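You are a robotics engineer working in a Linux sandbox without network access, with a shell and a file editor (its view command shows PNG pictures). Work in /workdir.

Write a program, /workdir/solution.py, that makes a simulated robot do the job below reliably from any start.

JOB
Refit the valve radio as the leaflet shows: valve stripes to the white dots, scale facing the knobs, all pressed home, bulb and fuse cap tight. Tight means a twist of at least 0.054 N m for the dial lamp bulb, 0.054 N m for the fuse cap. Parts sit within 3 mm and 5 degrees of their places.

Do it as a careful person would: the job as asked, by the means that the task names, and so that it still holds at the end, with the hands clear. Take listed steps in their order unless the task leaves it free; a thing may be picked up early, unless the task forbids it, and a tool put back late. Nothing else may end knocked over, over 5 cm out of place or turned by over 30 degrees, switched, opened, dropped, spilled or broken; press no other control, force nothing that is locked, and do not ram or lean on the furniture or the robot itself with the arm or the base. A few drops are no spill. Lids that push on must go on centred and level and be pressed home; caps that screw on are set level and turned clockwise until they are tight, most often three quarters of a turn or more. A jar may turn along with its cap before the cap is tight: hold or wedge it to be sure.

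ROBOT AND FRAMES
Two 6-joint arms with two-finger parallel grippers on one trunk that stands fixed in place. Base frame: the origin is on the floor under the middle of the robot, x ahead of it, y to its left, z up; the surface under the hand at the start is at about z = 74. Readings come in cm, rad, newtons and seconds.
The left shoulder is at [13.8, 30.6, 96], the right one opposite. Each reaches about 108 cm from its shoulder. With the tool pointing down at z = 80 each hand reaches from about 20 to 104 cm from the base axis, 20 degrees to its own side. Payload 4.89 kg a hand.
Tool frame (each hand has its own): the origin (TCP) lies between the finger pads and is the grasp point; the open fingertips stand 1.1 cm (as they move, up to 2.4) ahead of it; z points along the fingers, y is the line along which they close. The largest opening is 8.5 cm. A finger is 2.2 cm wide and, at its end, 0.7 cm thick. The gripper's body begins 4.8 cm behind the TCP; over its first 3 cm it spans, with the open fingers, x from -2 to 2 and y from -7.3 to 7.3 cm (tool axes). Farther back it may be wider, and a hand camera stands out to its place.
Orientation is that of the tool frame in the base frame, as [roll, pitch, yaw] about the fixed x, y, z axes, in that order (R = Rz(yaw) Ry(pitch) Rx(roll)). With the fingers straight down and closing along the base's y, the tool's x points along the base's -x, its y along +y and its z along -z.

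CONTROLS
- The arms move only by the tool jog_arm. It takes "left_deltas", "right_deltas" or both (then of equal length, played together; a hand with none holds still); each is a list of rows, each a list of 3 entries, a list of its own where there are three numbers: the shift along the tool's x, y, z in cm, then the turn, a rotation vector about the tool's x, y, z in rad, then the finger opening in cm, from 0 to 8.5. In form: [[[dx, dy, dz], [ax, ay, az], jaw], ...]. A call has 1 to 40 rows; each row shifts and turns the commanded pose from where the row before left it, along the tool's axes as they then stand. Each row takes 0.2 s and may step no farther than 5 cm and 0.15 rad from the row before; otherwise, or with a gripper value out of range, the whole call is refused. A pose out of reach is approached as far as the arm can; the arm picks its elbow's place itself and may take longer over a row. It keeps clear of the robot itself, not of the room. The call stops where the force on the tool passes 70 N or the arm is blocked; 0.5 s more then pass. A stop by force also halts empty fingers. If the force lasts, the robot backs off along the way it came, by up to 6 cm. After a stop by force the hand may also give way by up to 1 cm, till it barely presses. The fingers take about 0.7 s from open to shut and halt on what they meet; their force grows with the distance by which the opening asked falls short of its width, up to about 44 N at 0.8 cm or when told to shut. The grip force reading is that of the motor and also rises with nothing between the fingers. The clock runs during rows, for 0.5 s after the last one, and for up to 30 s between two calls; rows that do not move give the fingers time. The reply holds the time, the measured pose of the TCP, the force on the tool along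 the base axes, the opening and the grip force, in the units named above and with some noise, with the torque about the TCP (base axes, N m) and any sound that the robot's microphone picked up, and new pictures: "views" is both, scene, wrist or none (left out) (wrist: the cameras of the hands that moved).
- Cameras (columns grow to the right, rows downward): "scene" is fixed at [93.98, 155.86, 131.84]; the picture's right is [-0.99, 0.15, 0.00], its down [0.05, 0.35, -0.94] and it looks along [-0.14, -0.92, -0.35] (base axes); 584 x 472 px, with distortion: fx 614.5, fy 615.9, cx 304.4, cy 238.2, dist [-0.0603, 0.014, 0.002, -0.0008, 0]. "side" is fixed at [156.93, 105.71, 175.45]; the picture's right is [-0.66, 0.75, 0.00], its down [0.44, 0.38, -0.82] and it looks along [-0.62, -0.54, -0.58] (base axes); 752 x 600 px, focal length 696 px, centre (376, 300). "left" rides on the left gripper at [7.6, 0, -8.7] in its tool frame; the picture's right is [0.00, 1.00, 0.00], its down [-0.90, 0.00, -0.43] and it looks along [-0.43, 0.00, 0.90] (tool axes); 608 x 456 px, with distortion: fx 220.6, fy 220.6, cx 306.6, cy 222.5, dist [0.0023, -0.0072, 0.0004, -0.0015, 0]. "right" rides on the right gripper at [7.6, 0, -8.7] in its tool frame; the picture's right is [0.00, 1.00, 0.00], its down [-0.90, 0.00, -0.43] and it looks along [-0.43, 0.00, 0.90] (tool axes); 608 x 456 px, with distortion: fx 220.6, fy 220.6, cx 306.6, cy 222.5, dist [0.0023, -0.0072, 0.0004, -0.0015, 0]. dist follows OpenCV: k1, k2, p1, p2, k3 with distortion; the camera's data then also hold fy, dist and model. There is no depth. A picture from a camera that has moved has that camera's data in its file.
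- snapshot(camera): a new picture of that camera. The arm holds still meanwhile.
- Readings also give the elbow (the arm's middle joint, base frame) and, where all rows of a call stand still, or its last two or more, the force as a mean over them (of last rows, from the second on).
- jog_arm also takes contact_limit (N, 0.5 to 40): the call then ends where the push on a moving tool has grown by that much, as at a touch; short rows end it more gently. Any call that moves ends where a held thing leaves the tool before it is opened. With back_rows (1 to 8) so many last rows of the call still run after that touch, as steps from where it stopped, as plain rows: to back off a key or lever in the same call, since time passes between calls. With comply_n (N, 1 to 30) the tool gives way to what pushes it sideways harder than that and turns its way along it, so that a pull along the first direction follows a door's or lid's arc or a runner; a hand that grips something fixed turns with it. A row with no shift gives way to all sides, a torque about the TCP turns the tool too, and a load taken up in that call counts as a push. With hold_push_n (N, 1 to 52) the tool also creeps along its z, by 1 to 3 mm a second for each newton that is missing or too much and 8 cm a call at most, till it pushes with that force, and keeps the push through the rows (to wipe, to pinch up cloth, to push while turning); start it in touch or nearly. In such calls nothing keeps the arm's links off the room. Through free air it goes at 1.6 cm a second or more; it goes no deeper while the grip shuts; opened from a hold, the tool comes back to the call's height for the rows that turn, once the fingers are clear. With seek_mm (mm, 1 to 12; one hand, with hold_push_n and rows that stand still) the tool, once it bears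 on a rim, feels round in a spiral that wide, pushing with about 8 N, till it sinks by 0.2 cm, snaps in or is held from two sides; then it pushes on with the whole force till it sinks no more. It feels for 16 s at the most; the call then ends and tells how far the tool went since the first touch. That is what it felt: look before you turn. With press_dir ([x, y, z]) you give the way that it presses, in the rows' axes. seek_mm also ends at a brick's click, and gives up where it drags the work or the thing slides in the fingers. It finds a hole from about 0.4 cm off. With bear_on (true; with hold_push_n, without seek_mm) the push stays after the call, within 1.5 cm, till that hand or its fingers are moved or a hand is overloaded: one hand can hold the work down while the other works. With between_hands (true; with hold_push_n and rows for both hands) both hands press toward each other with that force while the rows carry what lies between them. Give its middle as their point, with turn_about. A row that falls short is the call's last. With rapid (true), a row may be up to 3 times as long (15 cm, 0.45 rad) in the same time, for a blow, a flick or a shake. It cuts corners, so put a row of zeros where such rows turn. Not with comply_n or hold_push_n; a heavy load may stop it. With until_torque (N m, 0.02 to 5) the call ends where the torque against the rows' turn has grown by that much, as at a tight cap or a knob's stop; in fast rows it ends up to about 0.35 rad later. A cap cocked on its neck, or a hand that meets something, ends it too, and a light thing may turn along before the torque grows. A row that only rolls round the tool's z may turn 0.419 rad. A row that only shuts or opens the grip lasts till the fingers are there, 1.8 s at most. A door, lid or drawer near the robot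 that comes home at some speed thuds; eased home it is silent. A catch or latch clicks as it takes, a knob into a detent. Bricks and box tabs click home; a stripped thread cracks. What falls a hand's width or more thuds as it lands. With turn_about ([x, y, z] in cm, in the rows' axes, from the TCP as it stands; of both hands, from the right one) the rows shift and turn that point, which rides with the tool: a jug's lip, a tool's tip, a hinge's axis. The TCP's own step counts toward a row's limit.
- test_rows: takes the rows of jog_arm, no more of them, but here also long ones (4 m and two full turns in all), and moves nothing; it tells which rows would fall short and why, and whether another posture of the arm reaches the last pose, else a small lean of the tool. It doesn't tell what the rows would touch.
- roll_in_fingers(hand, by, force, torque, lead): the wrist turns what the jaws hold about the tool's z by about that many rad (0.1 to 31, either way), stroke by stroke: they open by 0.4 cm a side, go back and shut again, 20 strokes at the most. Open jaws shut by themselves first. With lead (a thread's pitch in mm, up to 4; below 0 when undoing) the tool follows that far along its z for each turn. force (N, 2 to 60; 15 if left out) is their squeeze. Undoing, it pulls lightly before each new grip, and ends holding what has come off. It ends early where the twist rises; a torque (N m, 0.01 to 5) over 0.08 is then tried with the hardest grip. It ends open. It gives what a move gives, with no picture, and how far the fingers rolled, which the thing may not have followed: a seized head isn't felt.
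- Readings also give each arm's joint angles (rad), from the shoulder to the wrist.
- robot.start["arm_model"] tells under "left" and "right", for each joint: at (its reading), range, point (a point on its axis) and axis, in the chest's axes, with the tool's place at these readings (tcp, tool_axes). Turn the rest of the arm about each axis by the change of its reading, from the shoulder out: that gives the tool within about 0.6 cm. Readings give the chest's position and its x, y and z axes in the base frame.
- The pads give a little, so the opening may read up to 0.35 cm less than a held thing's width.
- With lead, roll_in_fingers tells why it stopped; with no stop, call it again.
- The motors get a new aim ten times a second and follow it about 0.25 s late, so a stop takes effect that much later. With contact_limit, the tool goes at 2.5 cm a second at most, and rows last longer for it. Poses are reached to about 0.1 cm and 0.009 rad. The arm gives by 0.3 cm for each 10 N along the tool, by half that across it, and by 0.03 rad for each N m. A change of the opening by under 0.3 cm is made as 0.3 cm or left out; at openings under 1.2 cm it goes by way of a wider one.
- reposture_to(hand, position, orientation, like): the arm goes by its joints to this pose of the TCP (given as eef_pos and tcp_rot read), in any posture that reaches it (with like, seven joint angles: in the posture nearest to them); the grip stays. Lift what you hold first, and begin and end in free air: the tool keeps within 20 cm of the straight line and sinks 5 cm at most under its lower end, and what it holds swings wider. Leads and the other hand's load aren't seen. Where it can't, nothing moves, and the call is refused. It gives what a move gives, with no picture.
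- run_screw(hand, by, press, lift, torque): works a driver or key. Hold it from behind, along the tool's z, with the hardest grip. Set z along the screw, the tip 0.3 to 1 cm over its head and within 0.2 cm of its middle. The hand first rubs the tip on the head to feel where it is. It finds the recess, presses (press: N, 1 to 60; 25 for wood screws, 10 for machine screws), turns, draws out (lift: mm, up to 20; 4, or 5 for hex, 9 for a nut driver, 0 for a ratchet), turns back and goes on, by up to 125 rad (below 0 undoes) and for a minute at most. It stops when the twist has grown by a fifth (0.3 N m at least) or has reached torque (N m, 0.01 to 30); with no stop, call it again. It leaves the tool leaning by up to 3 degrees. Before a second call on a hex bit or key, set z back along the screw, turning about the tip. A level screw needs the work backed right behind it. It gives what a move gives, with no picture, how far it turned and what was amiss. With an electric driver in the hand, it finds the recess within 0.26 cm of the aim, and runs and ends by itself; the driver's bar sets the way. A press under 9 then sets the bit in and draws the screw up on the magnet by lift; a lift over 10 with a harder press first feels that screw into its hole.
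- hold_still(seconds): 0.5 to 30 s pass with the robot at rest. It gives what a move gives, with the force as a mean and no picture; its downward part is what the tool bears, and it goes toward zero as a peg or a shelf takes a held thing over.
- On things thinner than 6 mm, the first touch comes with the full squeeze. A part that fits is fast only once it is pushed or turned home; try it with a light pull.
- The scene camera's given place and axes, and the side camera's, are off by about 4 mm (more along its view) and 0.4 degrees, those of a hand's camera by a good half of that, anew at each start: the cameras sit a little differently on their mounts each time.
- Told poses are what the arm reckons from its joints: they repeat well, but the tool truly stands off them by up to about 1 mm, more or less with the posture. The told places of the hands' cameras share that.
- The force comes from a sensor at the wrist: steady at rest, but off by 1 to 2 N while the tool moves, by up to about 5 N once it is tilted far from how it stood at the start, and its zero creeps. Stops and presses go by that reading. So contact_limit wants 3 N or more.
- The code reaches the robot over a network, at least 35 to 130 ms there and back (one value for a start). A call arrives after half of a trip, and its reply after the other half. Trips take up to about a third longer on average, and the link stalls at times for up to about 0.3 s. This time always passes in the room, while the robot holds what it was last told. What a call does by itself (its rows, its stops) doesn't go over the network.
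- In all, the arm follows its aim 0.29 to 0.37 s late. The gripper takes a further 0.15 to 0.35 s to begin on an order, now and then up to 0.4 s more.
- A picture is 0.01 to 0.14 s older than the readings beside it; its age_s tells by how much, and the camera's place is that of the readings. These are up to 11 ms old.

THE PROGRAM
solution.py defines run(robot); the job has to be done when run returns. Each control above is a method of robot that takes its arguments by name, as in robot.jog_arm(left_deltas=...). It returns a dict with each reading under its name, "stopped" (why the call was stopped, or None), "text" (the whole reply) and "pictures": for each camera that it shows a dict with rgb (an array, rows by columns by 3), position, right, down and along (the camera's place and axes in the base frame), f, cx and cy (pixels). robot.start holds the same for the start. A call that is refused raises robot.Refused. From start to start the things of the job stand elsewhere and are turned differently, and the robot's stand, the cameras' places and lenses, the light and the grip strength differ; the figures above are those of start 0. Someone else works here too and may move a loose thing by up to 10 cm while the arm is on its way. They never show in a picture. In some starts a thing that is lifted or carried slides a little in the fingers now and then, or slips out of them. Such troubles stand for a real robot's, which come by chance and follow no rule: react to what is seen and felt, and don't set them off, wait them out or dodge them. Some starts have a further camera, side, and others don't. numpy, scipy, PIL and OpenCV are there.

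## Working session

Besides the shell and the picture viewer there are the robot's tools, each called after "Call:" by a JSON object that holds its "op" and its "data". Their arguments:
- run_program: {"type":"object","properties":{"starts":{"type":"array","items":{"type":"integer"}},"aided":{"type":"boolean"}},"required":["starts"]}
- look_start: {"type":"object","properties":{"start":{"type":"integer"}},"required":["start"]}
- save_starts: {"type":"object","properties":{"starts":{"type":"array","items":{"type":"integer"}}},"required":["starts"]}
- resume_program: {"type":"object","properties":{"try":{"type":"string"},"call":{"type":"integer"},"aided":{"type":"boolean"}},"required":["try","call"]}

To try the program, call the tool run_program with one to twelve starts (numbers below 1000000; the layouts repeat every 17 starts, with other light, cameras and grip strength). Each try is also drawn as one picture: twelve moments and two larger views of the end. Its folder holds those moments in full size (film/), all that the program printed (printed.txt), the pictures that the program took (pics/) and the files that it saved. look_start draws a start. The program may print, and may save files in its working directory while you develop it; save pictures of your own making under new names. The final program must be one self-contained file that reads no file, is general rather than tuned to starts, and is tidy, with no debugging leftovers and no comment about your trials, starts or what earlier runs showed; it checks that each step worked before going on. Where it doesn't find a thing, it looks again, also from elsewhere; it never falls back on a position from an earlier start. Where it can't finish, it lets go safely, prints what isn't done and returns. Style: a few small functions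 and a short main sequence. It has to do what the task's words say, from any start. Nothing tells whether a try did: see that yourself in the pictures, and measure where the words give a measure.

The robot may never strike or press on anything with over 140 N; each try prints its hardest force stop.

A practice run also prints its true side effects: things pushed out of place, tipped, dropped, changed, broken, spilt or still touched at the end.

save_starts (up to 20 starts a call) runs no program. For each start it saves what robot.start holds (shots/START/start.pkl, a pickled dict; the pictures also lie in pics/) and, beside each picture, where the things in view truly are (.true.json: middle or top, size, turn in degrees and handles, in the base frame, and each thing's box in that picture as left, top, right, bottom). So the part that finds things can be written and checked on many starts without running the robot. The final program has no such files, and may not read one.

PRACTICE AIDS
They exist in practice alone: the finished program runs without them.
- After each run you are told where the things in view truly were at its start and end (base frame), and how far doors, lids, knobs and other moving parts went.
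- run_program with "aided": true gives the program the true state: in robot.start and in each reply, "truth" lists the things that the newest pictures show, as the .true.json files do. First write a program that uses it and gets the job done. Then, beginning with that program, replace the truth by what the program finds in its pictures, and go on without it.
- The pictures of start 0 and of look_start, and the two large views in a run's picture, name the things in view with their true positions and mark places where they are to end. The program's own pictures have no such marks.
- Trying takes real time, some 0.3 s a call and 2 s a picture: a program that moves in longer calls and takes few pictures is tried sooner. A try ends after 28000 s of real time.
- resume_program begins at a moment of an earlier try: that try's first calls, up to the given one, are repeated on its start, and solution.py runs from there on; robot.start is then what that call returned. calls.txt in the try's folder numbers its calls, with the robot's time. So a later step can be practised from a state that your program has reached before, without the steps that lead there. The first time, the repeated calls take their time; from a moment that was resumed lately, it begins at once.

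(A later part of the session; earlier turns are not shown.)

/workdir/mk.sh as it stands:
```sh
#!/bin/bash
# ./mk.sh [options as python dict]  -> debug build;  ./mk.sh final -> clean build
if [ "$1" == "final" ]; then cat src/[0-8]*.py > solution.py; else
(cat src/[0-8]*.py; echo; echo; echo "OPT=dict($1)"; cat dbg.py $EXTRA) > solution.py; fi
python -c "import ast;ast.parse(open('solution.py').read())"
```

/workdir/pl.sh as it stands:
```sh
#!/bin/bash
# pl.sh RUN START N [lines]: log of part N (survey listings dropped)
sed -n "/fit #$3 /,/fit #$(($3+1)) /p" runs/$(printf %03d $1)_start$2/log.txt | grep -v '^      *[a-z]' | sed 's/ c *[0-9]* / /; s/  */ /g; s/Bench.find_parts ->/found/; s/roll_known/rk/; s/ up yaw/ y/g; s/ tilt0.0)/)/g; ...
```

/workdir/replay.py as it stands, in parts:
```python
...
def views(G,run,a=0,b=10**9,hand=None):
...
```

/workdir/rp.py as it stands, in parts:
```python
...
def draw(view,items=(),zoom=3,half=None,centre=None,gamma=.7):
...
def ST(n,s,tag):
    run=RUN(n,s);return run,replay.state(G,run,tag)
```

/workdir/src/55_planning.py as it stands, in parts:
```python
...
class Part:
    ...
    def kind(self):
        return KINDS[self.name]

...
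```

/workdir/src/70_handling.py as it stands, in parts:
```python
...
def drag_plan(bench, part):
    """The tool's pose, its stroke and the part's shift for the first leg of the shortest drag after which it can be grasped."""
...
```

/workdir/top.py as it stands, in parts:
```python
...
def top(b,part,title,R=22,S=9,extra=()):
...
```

```bash
cd /workdir; cat src/45_finding.py src/55_planning.py; cat dbg.py dbg_wraps.py mk.sh rp.py | head -150
```

```text
# ---------------------------------------------------------------- finding parts

def lying(kind, x, y, z, yaw, roll=0.0):
    """The pose of a part that lies with its middle at (x, y, z) and its top toward yaw; at roll 0 its -y side is down."""
    dip = 0.03 if len(kind.bands) > 1 and kind.half[0] < 1.42 else 0.0
    return flat(x, y, z + 2 * dip, yaw) @ turn(Y * (np.pi / 2 + dip)) @ turn(Z * (np.pi / 2 + roll)) @ shift(z=-kind.height / 2)


def middle_of(kind, T):
    return apply(T, Z * kind.height / 2)


def is_upright(T):
    return bool(T[2, 2] > 0.9)


def lying_look(kind, z):
    """Bare metal is much like the table and counts little."""
    width, length, look = 2 * min(kind.half), kind.height, []
    coloured = [band for band in kind.bands if band[0] != METAL]
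    for materials, low, high in kind.bands:
        inside = area((low + high - length) / 2, 0, max(high - low - 0.7, 0.4), max(width - 0.9, 0.4))
        look.append((materials, z, inside, 0.2 if materials == METAL else 1 / len(coloured)))
    for materials, low, high in coloured:
        look.append((materials, z, border((low + high - length) / 2, 0, high - low + 1.6, 2 * max(kind.half) + 1.4), -1 / len(coloured)))
    return look + [("brass ochre wood", z, area(0.6 - length / 2, 0, 0.6, 1.4), 0.15 * bool(kind.pins))]


def standing_look(kind, foot):
    rounds = [(materials, round(foot + kind.height - 0.4), radius) for materials, radius in kind.top]
    rounds += [(materials, round(foot + (low + high) / 2), min(kind.half) / 2) for materials, low, high in kind.bands[:1]]
    return ([(materials, z, disc(0, 0, radius), 1 / len(rounds)) for materials, z, radius in rounds]
            + [(materials, z, disc(0, 0, max(kind.half) + 1), -1 / len(rounds)) for materials, z, _ in rounds])


def likeness(views, kind, T, solids=()):
    """How much the pictures show the part's materials where it would be. A side that hardly shows counts little."""
    ends = kind.top if is_upright(T) or not kind.bands else ()
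    skins = [(materials, disc(0, 0, radius) + Z * (kind.height - 0.1), Z) for materials, radius in ends]
    for materials, low, high in kind.bands:
        normals = lathe([(0, 1)] * 4)
        skins.append((materials, normals * (*kind.half, 0) + Z * np.repeat(np.linspace(low + 0.4, high - 0.4, 4), 32)[:, None], normals))
    sums = np.full((len(skins), 2), 1e-6)
    for view in views:
        eye = apply(inverse(T), view.camera[:3, 3])
        for row, (materials, points, normals) in zip(sums, skins):
            pixels = view.project(apply(T, points))
            weights = (dot(unit(eye - points), normals) - 0.4).clip(0) * view.shows(pixels) / len(points)
            weights *= in_sight(view, apply(T, points) + 0.2 * Z, solids)
            row += weights @ odds_of(colour_odds(view.tones(pixels)), materials), weights.sum()
    trust = (sums[:, 1] / max(len(views), 1) / 0.05).clip(0, 1)
    return float(np.prod((0.03 + 0.96 * sums[:, 0] / sums[:, 1]) ** (trust / max(trust.sum(), 1))))


def best_views(views, point, count, solids=()):
    """The views that show the point nearest and most from above."""
    cube = point + 2 * corners(*[(-1, 1)] * 3)
    near = sorted(views, key=lambda view: np.linalg.norm((view.camera[:3, 3] - point) * [1.4, 1.4, 1]))
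    showing = (view for view in near if view.shows(view.project(cube)).mean() > 0.6 and in_sight(view, point[None] + 0.7 * Z, solids))
    return list(itertools.islice(showing, count))


def refit(views, kind, T, solids=(), rolling=True):
    """Refines the pose of a resting part, and rates it from 0 to 1."""
    middle = middle_of(kind, T)
    views = best_views(views, middle, 3, solids)
    if not views:
        return T, 0.0
    centre, spins = shift(*middle), rolling and len(kind.pins) > 1 and not kind.square and not is_upright(T)
    place = lambda n, view=None: nudged(centre, n) @ inverse(centre) @ T @ turn(Z * n[3] * spins)
    turns = kind.square or not is_upright(T)
    n, share = fit_edges(views, kind.pieces, place, (1.0, 1.0, 0.3 if turns else 1e-4, 0.5), (6, 3.5, 2, 2), solids)
    return place(n), share * likeness(views, kind, place(n), solids)


def is_missing(view, kind, T, solids=()):
    """Whether the picture shows neither the part's colours nor its edges at T, though it should."""
    if not best_views([view], middle_of(kind, T), 1, solids) or 0.3 < likeness([view], kind, T, solids) < 1:
        return False
    return fit_flat([view], kind.pieces, T, (3, 2), solids, (0.05, 0.05, 0.01))[1] < 0.4


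def guesses(chart, kind, floor, has_room):
    """Rough poses of the part wherever the chart looks like it. floor(points) gives the level that a part rests on there."""
    levels = floor(plane_points(np.eye(4), chart.xs, chart.ys))
    flat_ones, upright_ones = [], []
    for level in np.unique(levels[np.isfinite(levels)]):
        allowed, weight = levels == level, 1.0 if level == TABLE_Z else 0.75
        for half, roll in {kind.half[0]: np.pi / 2, kind.half[1]: 0.0}.items() if kind.bands else ():
            look, roll = lying_look(kind, round(2 * (level + (1.4 if kind.square else 1) * half)) / 2), roll if kind.square else 0.6
            flat_ones += [(weight * score, lying(kind, x, y, level + half, yaw, roll))
                          for score, x, y, yaw in chart.match(look, compass(24), 10, 2.5, allowed)]
        if min(kind.half) > 0.9:
            upright_ones += [(score, shift(x, y, level)) for score, x, y, _ in chart.match(standing_look(kind, level), [0], 4, 2.5, allowed)]
    best = lambda found: [T for score, T in sorted(found, key=lambda item: -item[0]) if score > 0.15 and has_room(T)]
    return best(flat_ones)[:6] + best(upright_ones)[:2 if kind.bands else 4]


def swung(kind, T, angle):
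    """The pose turned about the upright through the middle of the part's first band."""
    centre = shift(*apply(T, Z * sum(kind.bands[0][1:]) / 2))
    return centre @ turn(Z * angle) @ inverse(centre) @ T


def turned_round(kind, T):
    """The other poses that have nearly the same coloured body."""
    if is_upright(T):
        return [T @ turn(Z * a) for a in (0.4, 0.8, 1.2, 1.6, 2.0, 2.4, 2.8)[:7 if kind.symmetry == 2 else 3]] if kind.square and kind.pins else []
    if not kind.bands or len(kind.bands) > 1 and kind.bands[1][0] != METAL:
        return []
    return [swung(kind, T, a) for a in compass(2 if kind.bands[0][2] > 5 else 16 if kind.height > 5 else 8)[1:]]


def best_fit(views, kind, T, solids=()):
    """The best refined (pose, rating) among T and its turned forms. Where both ends look alike, the pins decide."""
    views = best_views(views, middle_of(kind, T), 3, solids)
    if likeness(views, kind, T, solids) < 0.2:
        return T, 0.0
    T, rating = max((refit(views, kind, other, solids) for other in [T] + turned_round(kind, T)), key=lambda fit: fit[1])
    T, rating = max((T, rating), refit(views, kind, T, solids), key=lambda fit: fit[1])
    if kind.symmetry > 1 and not is_upright(T):
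        pins = lambda T: max(pin_edges(views, kind, T @ turn(Z * roll)) for roll in ((0,) if kind.square else compass(12)[:6]))
        T = max(T, refit(views, kind, swung(kind, T, np.pi), solids)[0], key=pins)
    return T, rating


def stripe_roll(views, T, solids=()):
    """The turn about a valve's axis that brings its -y side to the white stripe, or None if no view shows the stripe."""
    angles = compass(180)
    normals = np.stack([np.sin(angles), -np.cos(angles), 0 * angles], -1)
    points = 1.43 * normals + np.array([1.7, 2.0, 2.3, 2.6])[:, None, None] * Z
    best = (0.25, None)
    for view in views:
        pixels, rays = view.project(apply(T, points)), unit(apply(inverse(T), view.camera[:3, 3]) - points)
        facing = dot(rays, normals)
        seen = (facing > 0.2) & (facing < 0.93) & view.shows(pixels) & in_sight(view, apply(T, points).reshape(-1, 3), solids).reshape(facing.shape)
        tones = view.tones(pixels)
        light = cv2.blur(tones[..., 0] - abs(tones[..., 1:]).sum(-1) / 2, (3, 1))
        ridge = (light - np.maximum(np.roll(light, 6, 1), np.roll(light, -6, 1))) * seen
        ridge = np.sort(ridge, 0)[:3].mean(0)
        best = max(best, (ridge.max(), angles[ridge.argmax()]), key=lambda item: item[0])
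    return best[1]


def pin_edges(views, kind, T):
    """How much more of the pins' outline lies on edges than chance would have it."""
    score = 0.0
    for view in views:
        points, normals = outline(view, kind.pieces, T, 1.5)
        on_pins = (points[:, 2] < PIN - 0.1) & (np.hypot(*points[:, :2].T) < 1.1)
        pixels = view.project(apply(T, points[on_pins]))
        edges, weights = nearest_edges(view, pixels, normals[on_pins], 2)
        score += (weights * np.exp(-dot(edges - pixels, normals[on_pins]) ** 2) - 0.35).sum()
    return score


def pin_roll(views, kind, T):
    """The turn about a round part's axis at which its pins meet the most edges, or None if they hardly show."""
    found = []
    for roll in compass(24)[:24 // kind.symmetry]:
        place = lambda n, view=None: T @ flat(n[0], n[1], 0, roll + n[2])
        n = fit_edges(views, kind.pieces[:1] + kind.pieces[-len(kind.pins):], place, (0.05, 0.05, 0.2), (3, 2))[0]
        found.append((pin_edges(views, kind, place(n)), roll + n[2]))
    score, roll = max(found)
    return roll if score > 2 else None


# ---------------------------------------------------------------- choosing grasps

@dataclass(eq=False)
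class Part:
    name: str
    place: tuple  # on the deck
    home: float  # the height of its foot over the deck once it is in
    depth: float  # how far it goes down from where a miss would stop it
    free: float  # how far above home it is clear of its seat
    touch: float  # the force, in N, that tells of a miss
    pressed: bool = True  # whether it has to be pressed home
    T: np.ndarray = None  # its pose, while it is found and not in the hand
    rating: float = 0.0  # how well the pictures bore that pose out
    roll_known: bool = False
    screwed: float = 0.0  # how far it has been turned in its thread
    snags: tuple = ()  # tool poses at which taking it failed
    cleared: tuple = ()  # the parts that were moved out of its way
    fitted: bool = False

    @property
    def kind(self):
        return KINDS[self.name]

    @property
    def middle(self):
        return middle_of(self.kind, self.T)


@dataclass(eq=False)
class Grasp:
    hold: np.ndarray  # the tool's pose in the part's frame
    width: float
    slack: float  # room on each side while the fingers come and go
    cost: float
    firm: bool  # good for pushing the part home
    goal: np.ndarray = None  # where the part is to go
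    origin: np.ndarray = None  # the tool's pose when the part was taken


def contact_heights(kind, axis, hold):
    """The heights on the part, 0.1 apart, at which the pads bear on it."""
    tip = fingertip(kind.widths[axis])
    across = np.arange(0.1 - min(kind.half[1 - axis], 1.5), min(kind.half[1 - axis], 1.5), 0.2) if kind.square else (-0.2, 0, 0.2)
    along = np.arange(*kind.grip, 0.1)
    x, _, ahead = apply(inverse(hold), corners(across, (0,), along)).T
    return along[((abs(x) < 1.1) & (ahead < tip) & (ahead > tip - 3.7)).reshape(-1, len(along)).sum(0) >= 3]


@functools.lru_cache(None)
def holds(kind, axis):
    """Tool poses that close along y on the part's width along that axis, with their cost, firmness and family.

    A valve's base is good enough for moving it about."""
    width, found = kind.widths[axis], []
    base = kind.bands[0][2] if len(kind.bands) > 1 else 0.0
    wanted = min(2.6, 0.8 * (kind.grip[1] - max(kind.grip[0], base + 0.3)))
    for tilt, camera in itertools.product((0, 15, 30, 40, 50, 60, 75, 90, 110, 130, 145), (0, 1)):
        places = itertools.product(np.linspace(*kind.grip, 11 if base else 7), (-1.3, -1.0, -0.6, -0.3, 0.0, 0.25, 0.45, 0.7, 1.1, 1.9))
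        for z, depth in places if tilt else [(z, 0) for z in np.arange(*kind.grip, 0.2)]:
            hold = shift(z=z) @ turn(Y * np.radians(tilt)) @ turn(X * np.pi) @ turn(Z * np.pi * camera) @ shift(z=depth - fingertip(width))
            heights, lowest = contact_heights(kind, axis, hold), apply(hold, finger_balls(width)[:, :3])[:, 2].min()
            length, on_base = 0.1 * len(heights), (heights < base + 0.25).any()
            cost = 3 * max(0, 1 - length / wanted) - 0.1 * length + 0.8 * min(tilt / 57, 1.6) ** 2 + 0.03 * lowest + 0.1 * abs(hold[0, 3])
            if length > 0.45:
                found.append((hold, cost + 1.5 * on_base, length > 0.55 * wanted and tilt <= 60 and not on_base,
                              1000 * tilt + 100 * camera + int(12 * lowest / kind.height + 20)))
    columns = [np.array(column) for column in zip(*found)]
    palm = hand_balls(width)
    free = clearance([body(kind, shift(z=100))], shift(z=100) @ columns[0], palm[abs(palm[:, 1]) < 1]) > 0
    return [column[free] for column in columns]


@functools.lru_cache(None)
def end_holds(kind):
    """The same for pinching the part from end to end, which is only good for laying it down elsewhere."""
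    found = [(aimed(Z * kind.height / 2, -X, Y * camera) @ shift(side, 0, depth - fingertip(kind.height)), 4 - depth + abs(side), False, camera)
             for camera, side, depth in itertools.product((1, -1), (0, 0.4, -0.4), (0.3, 0.6, 0.9))]
    return [np.array(column) for column in zip(*found)]


def rolls(part):
    """The turns about the part's axis at which the fingers may close on it, each with the axis along which they close."""
    kind, up = part.kind, np.arctan2(part.T[2, 1], part.T[2, 0])
    if kind.square:
        found = [(0, 1), (np.pi, 1)] + [(np.pi / 2, 0), (-np.pi / 2, 0)] * (kind.half[0] < 4)
    else:
        found = [(roll, 1) for roll in (compass(24) if is_upright(part.T) else up + np.radians((0, -10, 10, -20, 20)))]
    if kind.pins and kind.height < 7.5 and not is_upright(part.T):
        found += [(up + lean, 2) for lean in np.radians((0, -15, 15, -30, 30, -42, 42, -54, 54))]
    return found


def strain(joints):
    """A cost for postures near the ends of the elbow's and the wrist's ranges."""
    bend, roll = joints[:, 2], abs(joints[:, 5])
    return 2 * (0.6 - bend).clip(0) + 8 * (bend - 2.48).clip(0) + 0.05 * roll ** 2 + 5 * (roll - 2.7).clip(0)


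def grasps(solids, side, part):
    """The ways to take the part where it is."""
    found = []
    for roll, axis in rolls(part):
        stack, costs, firm, family = holds(part.kind, axis) if axis < 2 else end_holds(part.kind)
        stack, width = turn(Z * roll) @ stack, part.kind.widths[axis]
        tools = part.T @ stack
        joints, usable = backward(side, tools)
        costs = costs + strain(joints) / 2 + (tools[:, 2, 1] / 0.35) ** 2
        for snag in part.snags:
            costs = costs + 2.5 * (np.linalg.norm(tools[:, :3, 3] - snag[:3, 3], axis=1) < 1.0) * (tools[:, :3, 2] @ snag[:3, 2] > 0.97)
        usable &= (tools[:, 2, 2] < -0.45) & (abs(tools[:, 2, 1]) < 0.4) & (joints[:, 2] < 2.6)
        usable[usable] = clearance(solids, tools[usable], finger_balls(width)[::6]) > 0
        left, best = np.flatnonzero(usable), {}
        for slack, penalty in ((0.7, 0.0), (0.4, 0.3), (0.2, 1.2)):
            room = approach_clearance(solids, side, tools[left], width + 2 * slack)
            for i, free in zip(left[room > 0], room[room > 0]):
                cost = costs[i] + penalty + 4 * max(0, 0.2 - free)
                if family[i] not in best or cost < best[family[i]].cost:
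                    best[family[i]] = Grasp(stack[i], width, slack, cost, firm[i])
            left = left[room < 0.1]
        found += best.values()
    return found


def pairings(solids, side, options, goals, goal_costs=0.0):
    """The grasps, each with a goal at which the hand has room to let go, the best first."""
    if not options or not len(goals):
        return
    tools = (np.array(goals)[None] @ np.array([grasp.hold for grasp in options])[:, None]).reshape(-1, 4, 4)
    joints, reachable = backward(side, tools)
    costs = (np.array([grasp.cost for grasp in options])[:, None] + goal_costs + np.zeros(len(goals))).ravel() + strain(joints)
    widths = np.repeat([grasp.width for grasp in options], len(goals))
    order = np.argsort(costs)
    order, weighed = order[(reachable & (tools[:, 2, 2] < -0.45))[order]], 0
    for batch in np.array_split(order, len(order) // 300 + 1):
        room = np.full(len(batch), -1.0)
        for width in set(widths[batch]):
            chosen = (widths[batch] == width) & (clearance(solids, tools[batch], finger_balls(width)[::6]) > 0)
            room[chosen] = approach_clearance(solids, side, tools[batch[chosen]], width + 0.8)
            weighed += max(chosen.sum(), 30)
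        totals = costs[batch] + 2 * (0.5 - room).clip(0)
        for k in np.argsort(totals):
            if room[k] > 0:
                yield replace(options[batch[k] // len(goals)], goal=goals[batch[k] % len(goals)], cost=totals[k])
        if weighed > 6000:
            break


# ---- development logging (not part of the final program)
import pickle,time,os,traceback,copy,io
np.set_printoptions(precision=2,suppress=True,linewidth=220)
def _off(r): return type(r).__name__=='Replay'
class _Rec:
    def __init__(s,robot,n=0):
        s.r,s.n,s.t,s.truth=robot,n,robot.start['time'],{}
        s.start,s.Refused=robot.start,robot.Refused
        s.f=open('log.pkl','wb') if not _off(robot) else None
        s.put('start',{},robot.start)
    def put(s,name,kw,d):
        s.t=d.get('time',s.t)
        if d.get('truth') and name in('snapshot','start'):
            s.truth.update({k:t for k,t in s.truth.items()});names=[t['name'] for t in d['truth']]
            for i,t in enumerate(d['truth']): s.truth[t['name']+str(names[:i].count(t['name']))]=t
        s.last=d
        if s.f:
            e=dict(d);e['pictures']={k:dict(p,rgb=cv2.imencode('.png',np.ascontiguousarray(p['rgb']))[1].tobytes()) for k,p in (d.get('pictures') or {}).items()}
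            pickle.dump((s.n,name,kw,e),s.f);s.f.flush()
    def __getattr__(s,name):
        def call(**kw):
            if s.t>OPT.get('until',1e9)+200: raise SystemError('out of time')
            d=getattr(s.r,name)(**kw);s.n+=1;s.put(name,kw,d)
            x=[l for l in d.get('text','').split('\n') if l.startswith('heard')]
            if x: _log('   ',*x)
            return d
        return call
_R=None;_depth=[0];_LOG=None
def _log(*a):
    global _LOG
    line='%4d %4.0fs c%3.0f '%(_R.n,_R.t,time.process_time())+'  '*_depth[0]+' '.join(map(str,a))
    if _off(_R.r): __import__("sys").stdout.write(line+"\n")
    else:
        _LOG=_LOG or open('log.txt','w');_LOG.write(line+'\n');_LOG.flush()
def _p(T):
    if T is None: return 'None'
    return '(%.2f %.2f %.2f %s)'%(*T[:3,3],('up yaw%.0f tilt%.1f'%(np.degrees(yaw_of(T)),np.degrees(np.arccos(min(1,T[2,2]))))) if T[2,2]>.9 else 'ax%.0f el%.0f'%(np.degrees(np.arctan2(T[1,2],T[0,2])),np.degrees(np.arcsin(T[2,2]))))
def _g(m):
    if m is None: return 'None'
    return 'tilt%.0f z%.1f x%.1f w%.2f sl%.1f c%.1f goal%s'%(np.degrees(np.arccos(np.clip(-m.hold[2,2],-1,1))),m.hold[2,3],np.hypot(*m.hold[:2,3]),m.width,m.slack,m.cost,_p(m.goal))
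def _wrap(name,before=None,after=None):
    f=globals().get(name) if '.' not in name else getattr(globals()[name.split('.')[0]],name.split('.')[1])
    if f is None: return
    def g(*a,**k):
        if before: _log(name,before(*a,**k))
        _depth[0]+=bool(before)
        try: r=f(*a,**k)
        except Trouble as e:
            if not getattr(e,'seen',0): _log('!!',name,e);e.seen=1
            raise
        finally: _depth[0]-=bool(before)
        if after: _log(name+' ->',after(r,*a,**k))
        return r
    if '.' in name: setattr(globals()[name.split('.')[0]],name.split('.')[1],g)
    else: globals()[name]=g
def _err(part):
    "nearest truth item of that name"
    if part.T is None: return ''
    key={'plug':'plug','fuse':'mains','bulb':'#','fuse cap':'#'}.get(part.name,part.name)
    c=[t for n,t in _R.truth.items() if key in n and 'centre' in t]
    if not c: return ''
    t=min(c,key=lambda t:np.linalg.norm(part.middle-t['centre']))
    return 'err%s tyaw%s ttilt%s'%(part.middle-t['centre'],t.get('yaw'),t.get('tilt'))
def _dump(bench,tag):
    if _off(_R.r) and not os.environ.get('DUMP'): return
    r=bench.hand.robot;bench.hand.robot=None;rep=bench.hand.reply;bench.hand.reply=None
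    d=dict(n=_R.n,hand=dict(bench.hand.__dict__),parts=[dict(p.__dict__,cleared=()) for p in bench.parts],rest={k:v for k,v in bench.__dict__.items() if k not in('hand','parts','load','grasp','gripped')})
    d['truth']=_R.truth
    if bench.load: d['load']=bench.parts.index(bench.load),dict(bench.grasp.__dict__)
    pickle.dump(d,open(f'{OPT.get("dir",".")}/state_{tag}.pkl','wb'));bench.hand.robot,bench.hand.reply=r,rep
def _restore(robot,f):
    d=pickle.load(open(f,'rb'));hand=Hand.__new__(Hand);hand.__dict__.update(d['hand']);hand.robot=robot
    if not _off(robot.r): hand.read(robot.start)
    bench=Bench(hand);bench.__dict__.update(d['rest'])
    for p,q in zip(bench.parts,d['parts']):
        for k in q:
            if k not in('place','home','depth','free','touch','pressed'): setattr(p,k,q[k])
    if 'load' in d: bench.load,bench.grasp=bench.parts[d['load'][0]],Grasp(**d['load'][1])
    robot.truth=d.get('truth',robot.truth);robot.n=d['n'];return bench
exec(open('/workdir/dbg_wraps.py').read())
_run=run
class _GiveUp(BaseException): pass
_troubles=[0];_recover=recover
def recover(*a,**k):
    _troubles[0]+=1
    try: _recover(*a,**k)
    finally:
        if _troubles[0]>=OPT.get('troubles',99): raise _GiveUp()
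def run(robot):
    global _R
    _R=_Rec(robot)
    if not _off(robot): open('opt.txt','w').write(repr(OPT))
    try:
        if 'state' in OPT or 'only' in OPT or 'upto' in OPT:
            if 'state' in OPT: bench=_restore(_R,OPT['state'].replace('/workdir/','') if _off(robot) else OPT['state'])
            else:
                bench=overview([Hand(_R,'left'),Hand(_R,'right')]);calibrate(bench);survey(bench)
            only=OPT.get('only',range(OPT.get('upto',19)))
            if isinstance(only,dict): only=only.get(int((OPT.get('dir') or os.getcwd()).split('start')[-1].split('_')[0]),range(19))
            failed=[]
            for i,part in enumerate(bench.parts):
                if not part.fitted and i in only:
                    _troubles[0]=0
                    try:
                        if _R.t>OPT.get('until',1e9): raise Trouble('late')
                        fit(bench,part)
                    except (Trouble,_GiveUp) as e: failed.append(part.name);_log('GAVE UP',part.name,e)
            print('failed',failed)
            withdraw(bench)
            _dump(bench,'end')
            if 'collect' in OPT: _collect(bench)
        else: _run(_R)
    except Exception: 
        print(traceback.format_exc()[-300:]);_log(traceback.format_exc())
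    print('calls',_R.n,'time',_R.t,'cpu',round(time.process_time()))
def _collect(bench):
    names={'aerial':'aerial','coil can':'coil','capacitor':'capac','detector':'detector','output':'output','rectifier':'rectifier','mixer':'mixer','amplifier':'amplifier','plug':'plug','fuse':'mains'}
    pts=[(np.array(t['centre'],float),t['tilt']<30) for t in _R.start['truth'] if any(k in t['name'] for k in names.values())]
    pts+=[(p.middle,is_upright(p.T)) for p in (bench.parts[5],bench.parts[11],bench.parts[15],bench.parts[16]) if p.T is not None]
    for p in bench.parts:
        if p.T is not None and np.linalg.norm(p.middle-bench.frames['deck'][:3,3])>55: p.T=None
    for m,up in pts:
        side=unit((shoulder(bench.hand.side)-m)*(1,1,0))
        try: look_at(bench,m,Z*15+11*side if up else Z*18)
        except Trouble as e: _log('no look',m)
_wrap('overview',lambda h:'',lambda b,h:(b.hand.name,{k:_p(v) for k,v in b.frames.items()}))
_wrap('calibrate',None,lambda r,b:(b.hand.mount[:3,3],rotvec(b.hand.mount)*57.3,_p(b.frames['deck']),[(t['centre'],t['yaw']) for n,t in _R.truth.items() if 'chassis' in n]))
_wrap('survey',lambda b,*a:'',lambda r,b,*a:({k:_p(v) for k,v in b.frames.items()},len(b.bystanders)))
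_wrap('Bench.find_parts',None,lambda r,b,ps,*a:('\n'+' '*22).join(f'{p.name} {_p(p.T)} r{p.rating:.2f} {_err(p)}' for p in ps))
_wrap('inspect',lambda b,p:(_dump(b,'i%d'%_R.n),p.name)[1],lambda r,b,p:f'{_p(p.T)} roll_known {p.roll_known} {_err(p)}')
_nm=next_move
def next_move(b,*a,**k): _dump(b,'n%d'%_R.n);return _nm(b,*a,**k)
_wrap('next_move',None,lambda r,b,p,o,*a:f'{len(o)} options; {_g(r[0])} seat={r[1]}')
_wrap('close_in',None,lambda r,b,p,*a:f'{r} {_p(p.T)} {_err(p)}')
_wrap('Hand.seek',None,lambda r,h:'sunk %.2f at %s %s'%(r,h.tool[:3,3],h.stopped[:50]))
_wrap('feel_socket',None,lambda r,b,home:'%s H %.2f %s'%(r,b.hand.tool[2,3]-home,_p(b.hand.tool@inverse(b.grasp.hold))))
_wrap('put_back',lambda b:'')
_wrap('pick',lambda b,p,g:_g(g),lambda r,b,*a:f'{r} open {b.hand.opening}')
def _ml(b): _dump(b,'m%d'%_R.n);_ml.h=b.grasp.hold.copy();_ml.d=b.frames['deck'].copy();return ''
_wrap('measure_load',_ml,lambda r,b:f'hold change {(_ml.h@inverse(b.grasp.hold))[:3,3]} {rotvec(_ml.h@inverse(b.grasp.hold))*57.3} deck {(inverse(_ml.d)@b.frames["deck"])[:3,3]} {_err(replace(b.load,T=b.hand.tool@inverse(b.grasp.hold)))}')
_wrap('set_in',lambda b,g,*a:(_p(g),np.round(a,2).tolist()))
_wrap('ease_down',None,lambda r,h,*a,**k:f'height {r[0]:.2f} lever {r[1][:2]} at {h.tool[:3,3]}')
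_wrap('in_the_way',None,lambda r,*a:r and r.name)
_wrap('drag_plan',None,lambda r,*a:r and r[1:])
_wrap('drag',lambda *a:'')
_wrap('screw_tight',lambda *a:'',lambda r,b,p:f'ok {p.screwed:.1f}')
_wrap('recover',lambda *a:'')
def _fit(b,p): _dump(b,'%02d'%b.parts.index(p));return '#%d %s'%(b.parts.index(p),p.name)
_wrap('fit',_fit)
_wrap('Bench.find_fixtures',None,lambda r,b,*a:{k:np.round(v,2).tolist() for k,v in b.scores.items()})
```

```bash
cd /workdir; W=220 ./pl.sh 032 70 4 70
```

```text
sed: can't read runs/026_start70/log.txt: No such file or directory
```

```bash
cd /workdir; cat pl.sh mk.sh rp.py top.py calls.py fc.py tx.py | head -90; grep -n "fit #" runs/032_start70/log.txt | head -30
```

```text
#!/bin/bash
# pl.sh RUN START N [lines]: log of part N (survey listings dropped)
sed -n "/fit #$3 /,/fit #$(($3+1)) /p" runs/$(printf %03d $1)_start$2/log.txt | grep -v '^      *[a-z]' | sed 's/ c *[0-9]* / /; s/  */ /g; s/Bench.find_parts ->/found/; s/roll_known/rk/; s/ up yaw/ y/g; s/ tilt0.0)/)/g; s/hold change/dh/' | grep -v 'measure_load $\| inspect [a-z]\| pick tilt\| recover $' | sed "s/np.float64//g; s/9999999[0-9]*//g" | cut -c1-${W:-170} | head -${4:-40}
#!/bin/bash
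# ./mk.sh [options as python dict]  -> debug build;  ./mk.sh final -> clean build
if [ "$1" == "final" ]; then cat src/[0-8]*.py > solution.py; else
(cat src/[0-8]*.py; echo; echo; echo "OPT=dict($1)"; cat dbg.py $EXTRA) > solution.py; fi
python -c "import ast;ast.parse(open('solution.py').read())"
import replay,numpy as np,cv2,sys,pickle,glob,time
sys.tracebacklimit=-0 or 6
from mont import mont
G=replay.env();globals().update({k:v for k,v in G.items() if k[:2]!='__'});P=G['_p']
def label(im,t): im=im.copy();cv2.putText(im,str(t),(3,13),0,.42,(0,0,0),3);cv2.putText(im,str(t),(3,13),0,.42,(0,255,255),1);return im
def draw(view,items=(),zoom=3,half=None,centre=None,gamma=.7):
    im=(255*(view.rgb/255)**gamma).astype('u1')[:,:,::-1]
    if half:
        c=np.round(view.project(np.array(centre,float))).astype(int);o=c-half
        im=cv2.warpAffine(im,np.array([[1.,0,-o[0]],[0,1,-o[1]]]),(2*half,2*half))
    else:o=np.zeros(2)
    im=cv2.resize(im,None,fx=zoom,fy=zoom,interpolation=cv2.INTER_CUBIC)
    for pieces,T in items:
        pts,n=outline(view,pieces,T)
        for u in (view.project(apply(T,pts))-o+.5)*zoom-.5:
            if 0<=u[0]<im.shape[1]-1 and 0<=u[1]<im.shape[0]-1: im[int(u[1]+.5),int(u[0]+.5)]=(0,255,0)
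    return im
def pk(f): return pickle.load(open(f,'rb'))
def RUN(n,s=''): return glob.glob(f'runs/{n:03d}_start{s}'+('*' if s=='' else ''))[0]
def dr(view,items=(),zoom=4,half=50,centre=None,gamma=.7):
    im=draw(view,items,zoom,half,centre,gamma);m=(im==(0,255,0)).all(-1);im[cv2.dilate(m.astype('u1'),np.ones((2,2)))>0]=(0,255,0);return im
def ST(n,s,tag):
    run=RUN(n,s);return run,replay.state(G,run,tag)
from rp import *
def top(b,part,title,R=22,S=9,extra=()):
    c=part.middle if hasattr(part,'middle') else part;im=np.full((2*R*S,2*R*S,3),90,'u1')
    px=lambda p:np.round(np.stack([(c[1]-p[...,1]+R)*S,(c[0]-p[...,0]+R)*S],-1)).astype(np.int32)
    for T,half,r in sorted(b.solids(),key=lambda s:s[0][2,3]+s[1][2]):
        pts=apply(T,corners(*[(-h,h) for h in half])) if not r or r<half[0]-.01 else apply(T,lathe([(-half[2],r),(half[2],r)]))
        z=pts[:,2].max();col=(int(np.clip(120+(z-76)*12,0,255)),160,int(np.clip(220-(z-76)*12,0,255)))
        h=cv2.convexHull(px(pts));cv2.fillPoly(im,[h],col);cv2.polylines(im,[h],1,(0,0,0))
    for p in b.parts:
        if p.T is not None and not p.fitted:
            cv2.line(im,tuple(px(p.middle).tolist()),tuple(px(p.T[:3,3]).tolist()),(0,0,255) if p is part else (0,0,0),2);cv2.putText(im,p.name[:4],tuple(px(p.middle).tolist()),0,.4,(255,255,255))
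    if b.rim is not None: cv2.polylines(im,[px(b.rim[:,0])],1,(0,255,0))
    for r in (92,106): cv2.circle(im,tuple(px(shoulder(b.hand.side)).tolist()),r*S,(255,255,0))
    for pts in extra:
        for u in px(pts): cv2.circle(im,tuple(u.tolist()),1,(0,255,255),-1)
    return label(im,title)
if __name__=='__main__':
    import re
    ims=[]
    for run in sorted(glob.glob('runs/029_start*')+glob.glob('runs/030_start*')):
        L=open(run+'/log.txt').read().split('\n');seen=set()
        for j,l in enumerate(L):
            if 'fit #' in l: i=int(l.split('fit #')[1].split()[0])
            if 'drag_plan -> None' in l and i not in seen:
                seen.add(i);n=int(l.split()[0])
                tag=max(t for t in (int(f.split('_n')[-1][:-4]) for f in glob.glob(run+'/state_n*.pkl')) if t<=n)
                b=replay.state(G,run,'n%d'%tag);p=b.parts[i]
                print(run,tag,i,p.name,P(p.T),L[j-1][:100])
                if p.T is not None: ims.append(top(b,p,f'{run[-2:]} {tag} {p.name}'))
    while len(ims)%4: ims.append(ims[0]*0)
    cv2.imwrite('v/a.png',np.vstack([np.hstack(ims[k:k+4]) for k in range(0,len(ims),4)]))
import replay,sys,glob,numpy as np
np.set_printoptions(precision=2,suppress=True,linewidth=200)
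run=glob.glob('runs/%03d_start%s'%(int(sys.argv[1]),sys.argv[2]))[0];a,b=int(sys.argv[3]),int(sys.argv[4])
h='right' if int(sys.argv[2])%17 in(5,9) else 'left'
for n,name,kw,d in replay.load(run):
    if a<=n<=b:
        if name=='snapshot': print(n,'snap');continue
        rows=kw.get(h+'_deltas',[])
        print(n,name[:4],len(rows),rows and round(rows[-1][2],2),{k:v for k,v in kw.items() if 'deltas' not in k and k not in('press_dir','hand')} or '','p',np.array(d[h+'_eef_pos']),'F',np.array(d[h+'_wrist_force']),'T',np.array(d[h+'_torque']).round(3).tolist(),'o',d[h+'_opening'],d[h+'_grasp_force'],(d.get('stopped') or '')[:60],*[l[:150] for l in d['text'].split('\n') if name!='jog_arm' and name!='hold_still' and not l.startswith(('left','right','chest','time')) or l.startswith('heard')])
"fc.py RUN START a b: relative pose/force rows"
import replay,sys,glob,numpy as np
run=glob.glob('runs/%03d_start%s'%(int(sys.argv[1]),sys.argv[2]))[0];a,b=int(sys.argv[3]),int(sys.argv[4])
h='right' if int(sys.argv[2])%17 in(5,9) else 'left';p0=None
from scipy.spatial.transform import Rotation as R
for n,name,kw,d in replay.load(run):
    if a<=n<=b and name!='snapshot':
        p,F,T=[np.array(d[h+k]) for k in('_eef_pos','_wrist_force','_torque')];r=R.from_euler('xyz',d[h+'_tcp_rot'])
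        if name=='hold_still': p0,F0,T0,r0=p,F,T,r;print(n,'hold',p);continue
        if p0 is None: continue
        print(n,'d %5.2f %5.2f %5.2f'%tuple(p-p0),'yaw %4.1f'%np.degrees((r*r0.inv()).as_rotvec()[2]),'F %4.1f %4.1f %4.1f'%tuple(F-F0),'T %5.2f %5.2f %5.2f'%tuple(T-T0),'SNAP'*('snap' in d['text']))
import replay,sys,glob
run=glob.glob('runs/%03d_start%s'%(int(sys.argv[1]),sys.argv[2]))[0]
for n,name,kw,d in replay.load(run):
    if str(n) in sys.argv[3:]: print(n,[l for l in d['text'].split('\n') if not l.startswith(('left_','right_','chest','time')) or 'joint' in l],d.get('stopped'))
28:  53   79s c 50 fit #0 aerial
42:  96  173s c 52 fit #1 scale
58: 180  285s c 53 fit #2 coil can
73: 213  341s c 55 fit #3 coil can
88: 243  398s c 56 fit #4 capacitor
207: 408  885s c284 fit #5 bulb
232: 521 1160s c287 fit #6 detector
263: 595 1292s c293 fit #7 output
295: 673 1425s c299 fit #8 rectifier
312: 706 1483s c301 fit #9 mixer
342: 773 1598s c306 fit #10 amplifier
375: 858 1744s c311 fit #11 screening can
389: 902 1810s c313 fit #12 screening can
403: 943 1872s c315 fit #13 fuse
418:1000 1951s c317 fit #14 plug
436:1048 2026s c319 fit #15 fuse cap
451:1129 2221s c321 fit #16 knob
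466:1170 2286s c322 fit #17 knob
481:1210 2344s c323 fit #18 knob
```

```bash
cd /workdir; W=200 ./pl.sh 32 70 4 70; cat replay.py | head -50
```

```text
 243 398s fit #4 capacitor
 247 404s found capacitor (104.69 46.20 75.53 ax-3 el0) r1.00 err[ 0.11 -0.08 0.03] tyaw-3.0 ttilt90
 247 404s pin_roll -> 182 -> (104.69 46.20 75.53 ax-3 el0)
 247 404s inspect -> (104.69 46.20 75.53 ax-3 el0) rk True err[ 0.11 -0.08 0.03] tyaw-3.0 ttilt90
 247 404s next_move -> 0 options; None seat=True
 247 404s drag_plan -> (array([ 1.5 , -0.08, 0. ]), array([ 1.5 , -0.08, 0. ]))
 247 404s drag 
 251 418s !! drag the fingertips did not find it
 257 428s found capacitor (111.83 45.84 75.53 ax30 el0) r0.85 err[ 0.1 -0.02 -0.07] tyaw-61.0 ttilt90
 261 434s found capacitor (111.82 45.80 75.53 ax30 el0) r1.00 err[ 0.07 -0.05 -0.07] tyaw-61.0 ttilt90
 261 434s pin_roll -> 60 -> (111.82 45.80 75.53 ax30 el0)
 261 434s inspect -> (111.82 45.80 75.53 ax30 el0) rk True err[ 0.07 -0.05 -0.07] tyaw-61.0 ttilt90
 261 434s next_move -> 0 options; None seat=True
 261 434s drag_plan -> None
 261 434s in_the_way -> rectifier
 265 464s found rectifier (98.38 46.61 75.10 y-135) r0.82 err[ 0.08 -0.09 0.04] tyaw-45.0 ttilt0
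 267 469s stripe_roll -> 356 -> (98.40 46.62 75.10 y-139)
 267 469s inspect -> (98.40 46.62 75.10 y-139) rk True err[ 0.1 -0.08 0.04] tyaw-45.0 ttilt0
 267 469s next_move -> 660 options; tilt15 z6.0 x0.3 w2.98 sl0.7 c0.6 goal(83.35 52.71 75.10 y-135) seat=False
 269 475s close_in -> True (98.39 46.62 75.10 y-139) err[ 0.09 -0.08 0.04] tyaw-45.0 ttilt0
 277 487s pick -> True open 2.94
 279 490s stripe_roll -> None
 279 490s measure_load -> dh [-0. 0.01 0.01] [ 0.15 -0.02 -0. ] deck [-0.05 0.04 0. ] err[ 0.08 -0.03 -0.01] tyaw-41.0 ttilt1
 279 490s set_in ('(83.31 52.76 75.10 y-135)', [1.3, 1.7, 3.0, 3.0])
 300 514s ease_down -> height 0.02 lever [ 1.67 -1.67] at [83.05 52.74 81.12]
 300 514s ease_down -> height 0.03 lever [ 0.65 -0.32] at [83.05 52.74 81.12]
 306 524s found capacitor (111.82 45.83 75.53 ax29 el0) r1.00 err[ 0.09 -0.05 -0.07] tyaw-61.0 ttilt90
 306 524s pin_roll -> 1 -> (111.82 45.83 75.53 ax29 el0)
 306 524s inspect -> (111.82 45.83 75.53 ax29 el0) rk True err[ 0.09 -0.05 -0.07] tyaw-61.0 ttilt90
 306 524s next_move -> 0 options; None seat=True
 306 524s drag_plan -> None
 306 524s in_the_way -> mixer
 310 556s found mixer (98.83 37.55 75.49 ax-165 el-2) r0.95 err[ 0.11 -0.09 -0.02] tyaw143.0 ttilt92
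 310 556s inspect -> (98.83 37.55 75.49 ax-165 el-2) rk False err[ 0.11 -0.09 -0.02] tyaw143.0 ttilt92
 310 556s next_move -> 0 options; None seat=True
 310 556s drag_plan -> (array([1.45, 0.39, 0. ]), array([1.45, 0.39, 0. ]))
 310 556s drag 
 320 582s found capacitor (111.80 45.83 75.53 ax29 el0) r1.00 err[ 0.08 -0.05 -0.07] tyaw-61.0 ttilt90
 320 582s pin_roll -> 1 -> (111.80 45.83 75.53 ax29 el0)
 320 582s inspect -> (111.80 45.83 75.53 ax29 el0) rk True err[ 0.08 -0.05 -0.07] tyaw-61.0 ttilt90
 320 582s next_move -> 0 options; None seat=True
 320 582s drag_plan -> None
 320 582s in_the_way -> mixer
 324 614s found mixer (100.02 37.77 75.49 ax-166 el-2) r0.59 err[ 0.48 0.1 -0.02] tyaw123.0 ttilt92
 324 614s inspect -> (100.02 37.77 75.49 ax-166 el-2) rk False err[ 0.48 0.1 -0.02] tyaw123.0 ttilt92
 324 614s next_move -> 4 options; tilt90 z3.6 x1.3 w7.28 sl0.2 c8.3 goal(52.34 34.33 75.51 ax104 el-2) seat=False
 326 628s close_in -> False (99.56 37.66 75.49 ax-166 el-2) err[ 0.04 -0.04 -0.02] tyaw123.0 ttilt92
 326 628s next_move -> 0 options; None seat=True
 326 628s drag_plan -> (array([1.45, 0.37, 0. ]), array([1.45, 0.37, 0. ]))
 326 628s drag 
 336 652s found capacitor (111.81 45.82 75.53 ax29 el0) r1.00 err[ 0.09 -0.06 -0.07] tyaw-61.0 ttilt90
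 336 652s pin_roll -> 1 -> (111.81 45.82 75.53 ax29 el0)
 336 652s inspect -> (111.81 45.82 75.53 ax29 el0) rk True err[ 0.09 -0.06 -0.07] tyaw-61.0 ttilt90
 336 652s next_move -> 0 options; None seat=True
 336 652s drag_plan -> None
 336 652s in_the_way -> mixer
 340 682s found mixer (100.95 37.99 75.49 ax-166 el-2) r0.94 err[ 0.13 -0.01 -0.02] tyaw115.0 ttilt92
 340 682s inspect -> (100.95 37.99 75.49 ax-166 el-2) rk False err[ 0.13 -0.01 -0.02] tyaw115.0 ttilt92
 340 682s next_move -> 18 options; tilt90 z3.6 x1.0 w7.28 sl0.7 c7.0 goal(56.84 45.55 75.52 ax-76 el-2) seat=False
 342 700s close_in -> True (100.94 37.97 75.49 ax-166 el-2) err[ 0.12 -0.03 -0.02] tyaw115.0 ttilt92
 349 712s pick -> True open 7.28
 350 716s set_in ('(56.84 45.55 75.52 ax-76 el-2)', [0.0, 0.6, 2.2, 2.2])
 360 729s ease_down -> height -0.05 lever [1.54 0.38] at [57.52 41.91 76.29]
 360 729s ease_down -> height -0.05 lever [1.54 0.38] at [57.52 41.91 76.29]
 366 739s found capacitor (111.80 45.83 75.53 ax29 el0) r1.00 err[ 0.07 -0.04 -0.07] tyaw-61.0 ttilt90
 366 739s pin_roll -> 1 -> (111.80 45.83 75.53 ax29 el0)
 366 739s inspect -> (111.80 45.83 75.53 ax29 el0) rk True err[ 0.07 -0.04 -0.07] tyaw-61.0 ttilt90
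 366 739s next_move -> 0 options; None seat=True
 366 739s drag_plan -> None
 366 739s in_the_way -> None
"""python replay.py runs/NNN_startS [state tag] : replays recorded replies through the current code"""
import os,sys,pickle,glob,numpy as np,cv2
def load(run):
    out=[];f=open(run+'/log.pkl','rb')
    while 1:
        try: out.append(pickle.load(f))
        except Exception: return out
def full(d): return dict(d,pictures={k:dict(p,rgb=cv2.imdecode(np.frombuffer(p['rgb'],'u1'),1)) for k,p in d['pictures'].items()})
class Diverged(Exception): pass
class Replay:
    offline=1
    class Refused(Exception): pass
    def __init__(s,run,n=0):
        s.L=load(run);s.start=full(s.L[0][3]);s.i=1
        if n: s.i=[i for i,e in enumerate(s.L) if e[0]>n][0]
    def __getattr__(s,name):
        def call(**kw):
            if s.i>=len(s.L) or s.L[s.i][1]!=name: raise Diverged(f'{s.i} wanted {name}')
            s.i+=1;return full(s.L[s.i-1][3])
        return call
def env(opt={}):
    G={'OPT':opt,'__name__':'sol'}
    for f in sorted(glob.glob(os.environ.get('SRC','/workdir/src')+'/[0-8]*.py'))+['/workdir/dbg.py']: exec(compile(open(f).read(),f,'exec'),G)
    return G
def views(G,run,a=0,b=10**9,hand=None):
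    "{call: View} for the snapshots of a run"
    out={};last={}
    class H: mount=np.eye(4);grey=np.float32([106,101,91])
    for n,name,kw,d in load(run):
        if 'left_eef_pos' in d: last=d
        if a<=n<=b and name=='snapshot':
            for k,p in full(d)['pictures'].items():
                out[n]=G['View'](p,hand or H,G['pose'](last[k+'_eef_pos'],G['Rotation'].from_euler('xyz',last[k+'_tcp_rot']).as_matrix()),last[k+'_opening'])
    return out
def state(G,run,tag):
    R=G['_Rec'](Replay(run));G['_R']=R;return G['_restore'](R,f'{run}/state_{tag}.pkl')
if __name__=='__main__':
    run=sys.argv[1];opt=eval(open(run+'/opt.txt').read());opt['dir']=run;n=0
    if len(sys.argv)>2: opt['state']=f'{run}/state_{sys.argv[2]}.pkl';n=pickle.load(open(opt['state'],'rb'))['n']
    env(opt)['run'](Replay(run,n))
```

```bash
cd /workdir; python calls.py 32 70 246 256; cat > t.py <<'EOF'
from top import *
run,b=ST(32,70,'n247')
p=b.parts[4]
V=replay.views(G,run,244,262,b.hand)
print(V.keys())
ims=[top(b,p,'70 cap',R=22,S=10)]
ims+= [cv2.resize(draw(v,[(p.kind.pieces,p.T)],1),(586,440)) for k,v in list(V.items())[1:3]]
cv2.imwrite('v/a.png',np.hstack(ims))
print(drag_plan(b,p)[0])
EOF
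python t.py 2>&1 | tail
```

```text
246 jog_ 7 8.5  p [103.81  51.89  89.74] F [ 0.2 -0.2  0. ] T [0.03, 0.02, 0.03] o 8.53 0.1 
247 snap
248 jog_ 27 0.0  p [108.28  45.8   82.62] F [ 0.7 -0.9  1.1] T [0.08, 0.14, 0.1] o 0.0 19.9 
249 jog_ 4 0.0  p [108.28  45.79  80.28] F [ 0.3 -0.8  1.6] T [0.06, 0.13, 0.08] o 0.0 19.5 
250 hold 0 [] {'seconds': 0.5} p [108.28  45.79  80.3 ] F [ 0.7 -0.6  1.8] T [0.04, 0.19, 0.07] o 0.0 19.0 
251 jog_ 12 0.0 {'contact_limit': 3} p [108.37  45.86  79.21] F [ 0.2 -0.4  1.1] T [0.02, 0.09, 0.04] o 0.0 19.3 
252 jog_ 1 0.0  p [108.37  45.86  79.21] F [ 0.7 -0.5  1.4] T [0.02, 0.16, 0.06] o 0.0 19.4 
253 jog_ 5 0.0  p [108.38  45.88  85.92] F [0.6 0.  0.6] T [0.0, 0.1, 0.01] o 0.0 19.1 
254 jog_ 21 8.5  p [103.23  44.19  90.12] F [0.8 0.4 0. ] T [-0.02, 0.1, -0.02] o 8.53 0.1 
255 snap
256 jog_ 7 8.5  p [103.77  51.95  89.71] F [ 0.  -0.5  0.6] T [0.09, 0.01, 0.03] o 8.53 0.0 
dict_keys([245, 247, 255, 257, 259, 261])
 247    0s c  1 drag_plan -> (array([ 1.5 , -0.08,  0.  ]), array([ 1.5 , -0.08,  0.  ]))
[[ -0.77  -0.32   0.56 108.3 ]
 [ -0.26   0.95   0.19  45.82]
 [ -0.59  -0.    -0.81  79.67]
 [  0.     0.     0.     1.  ]]
```

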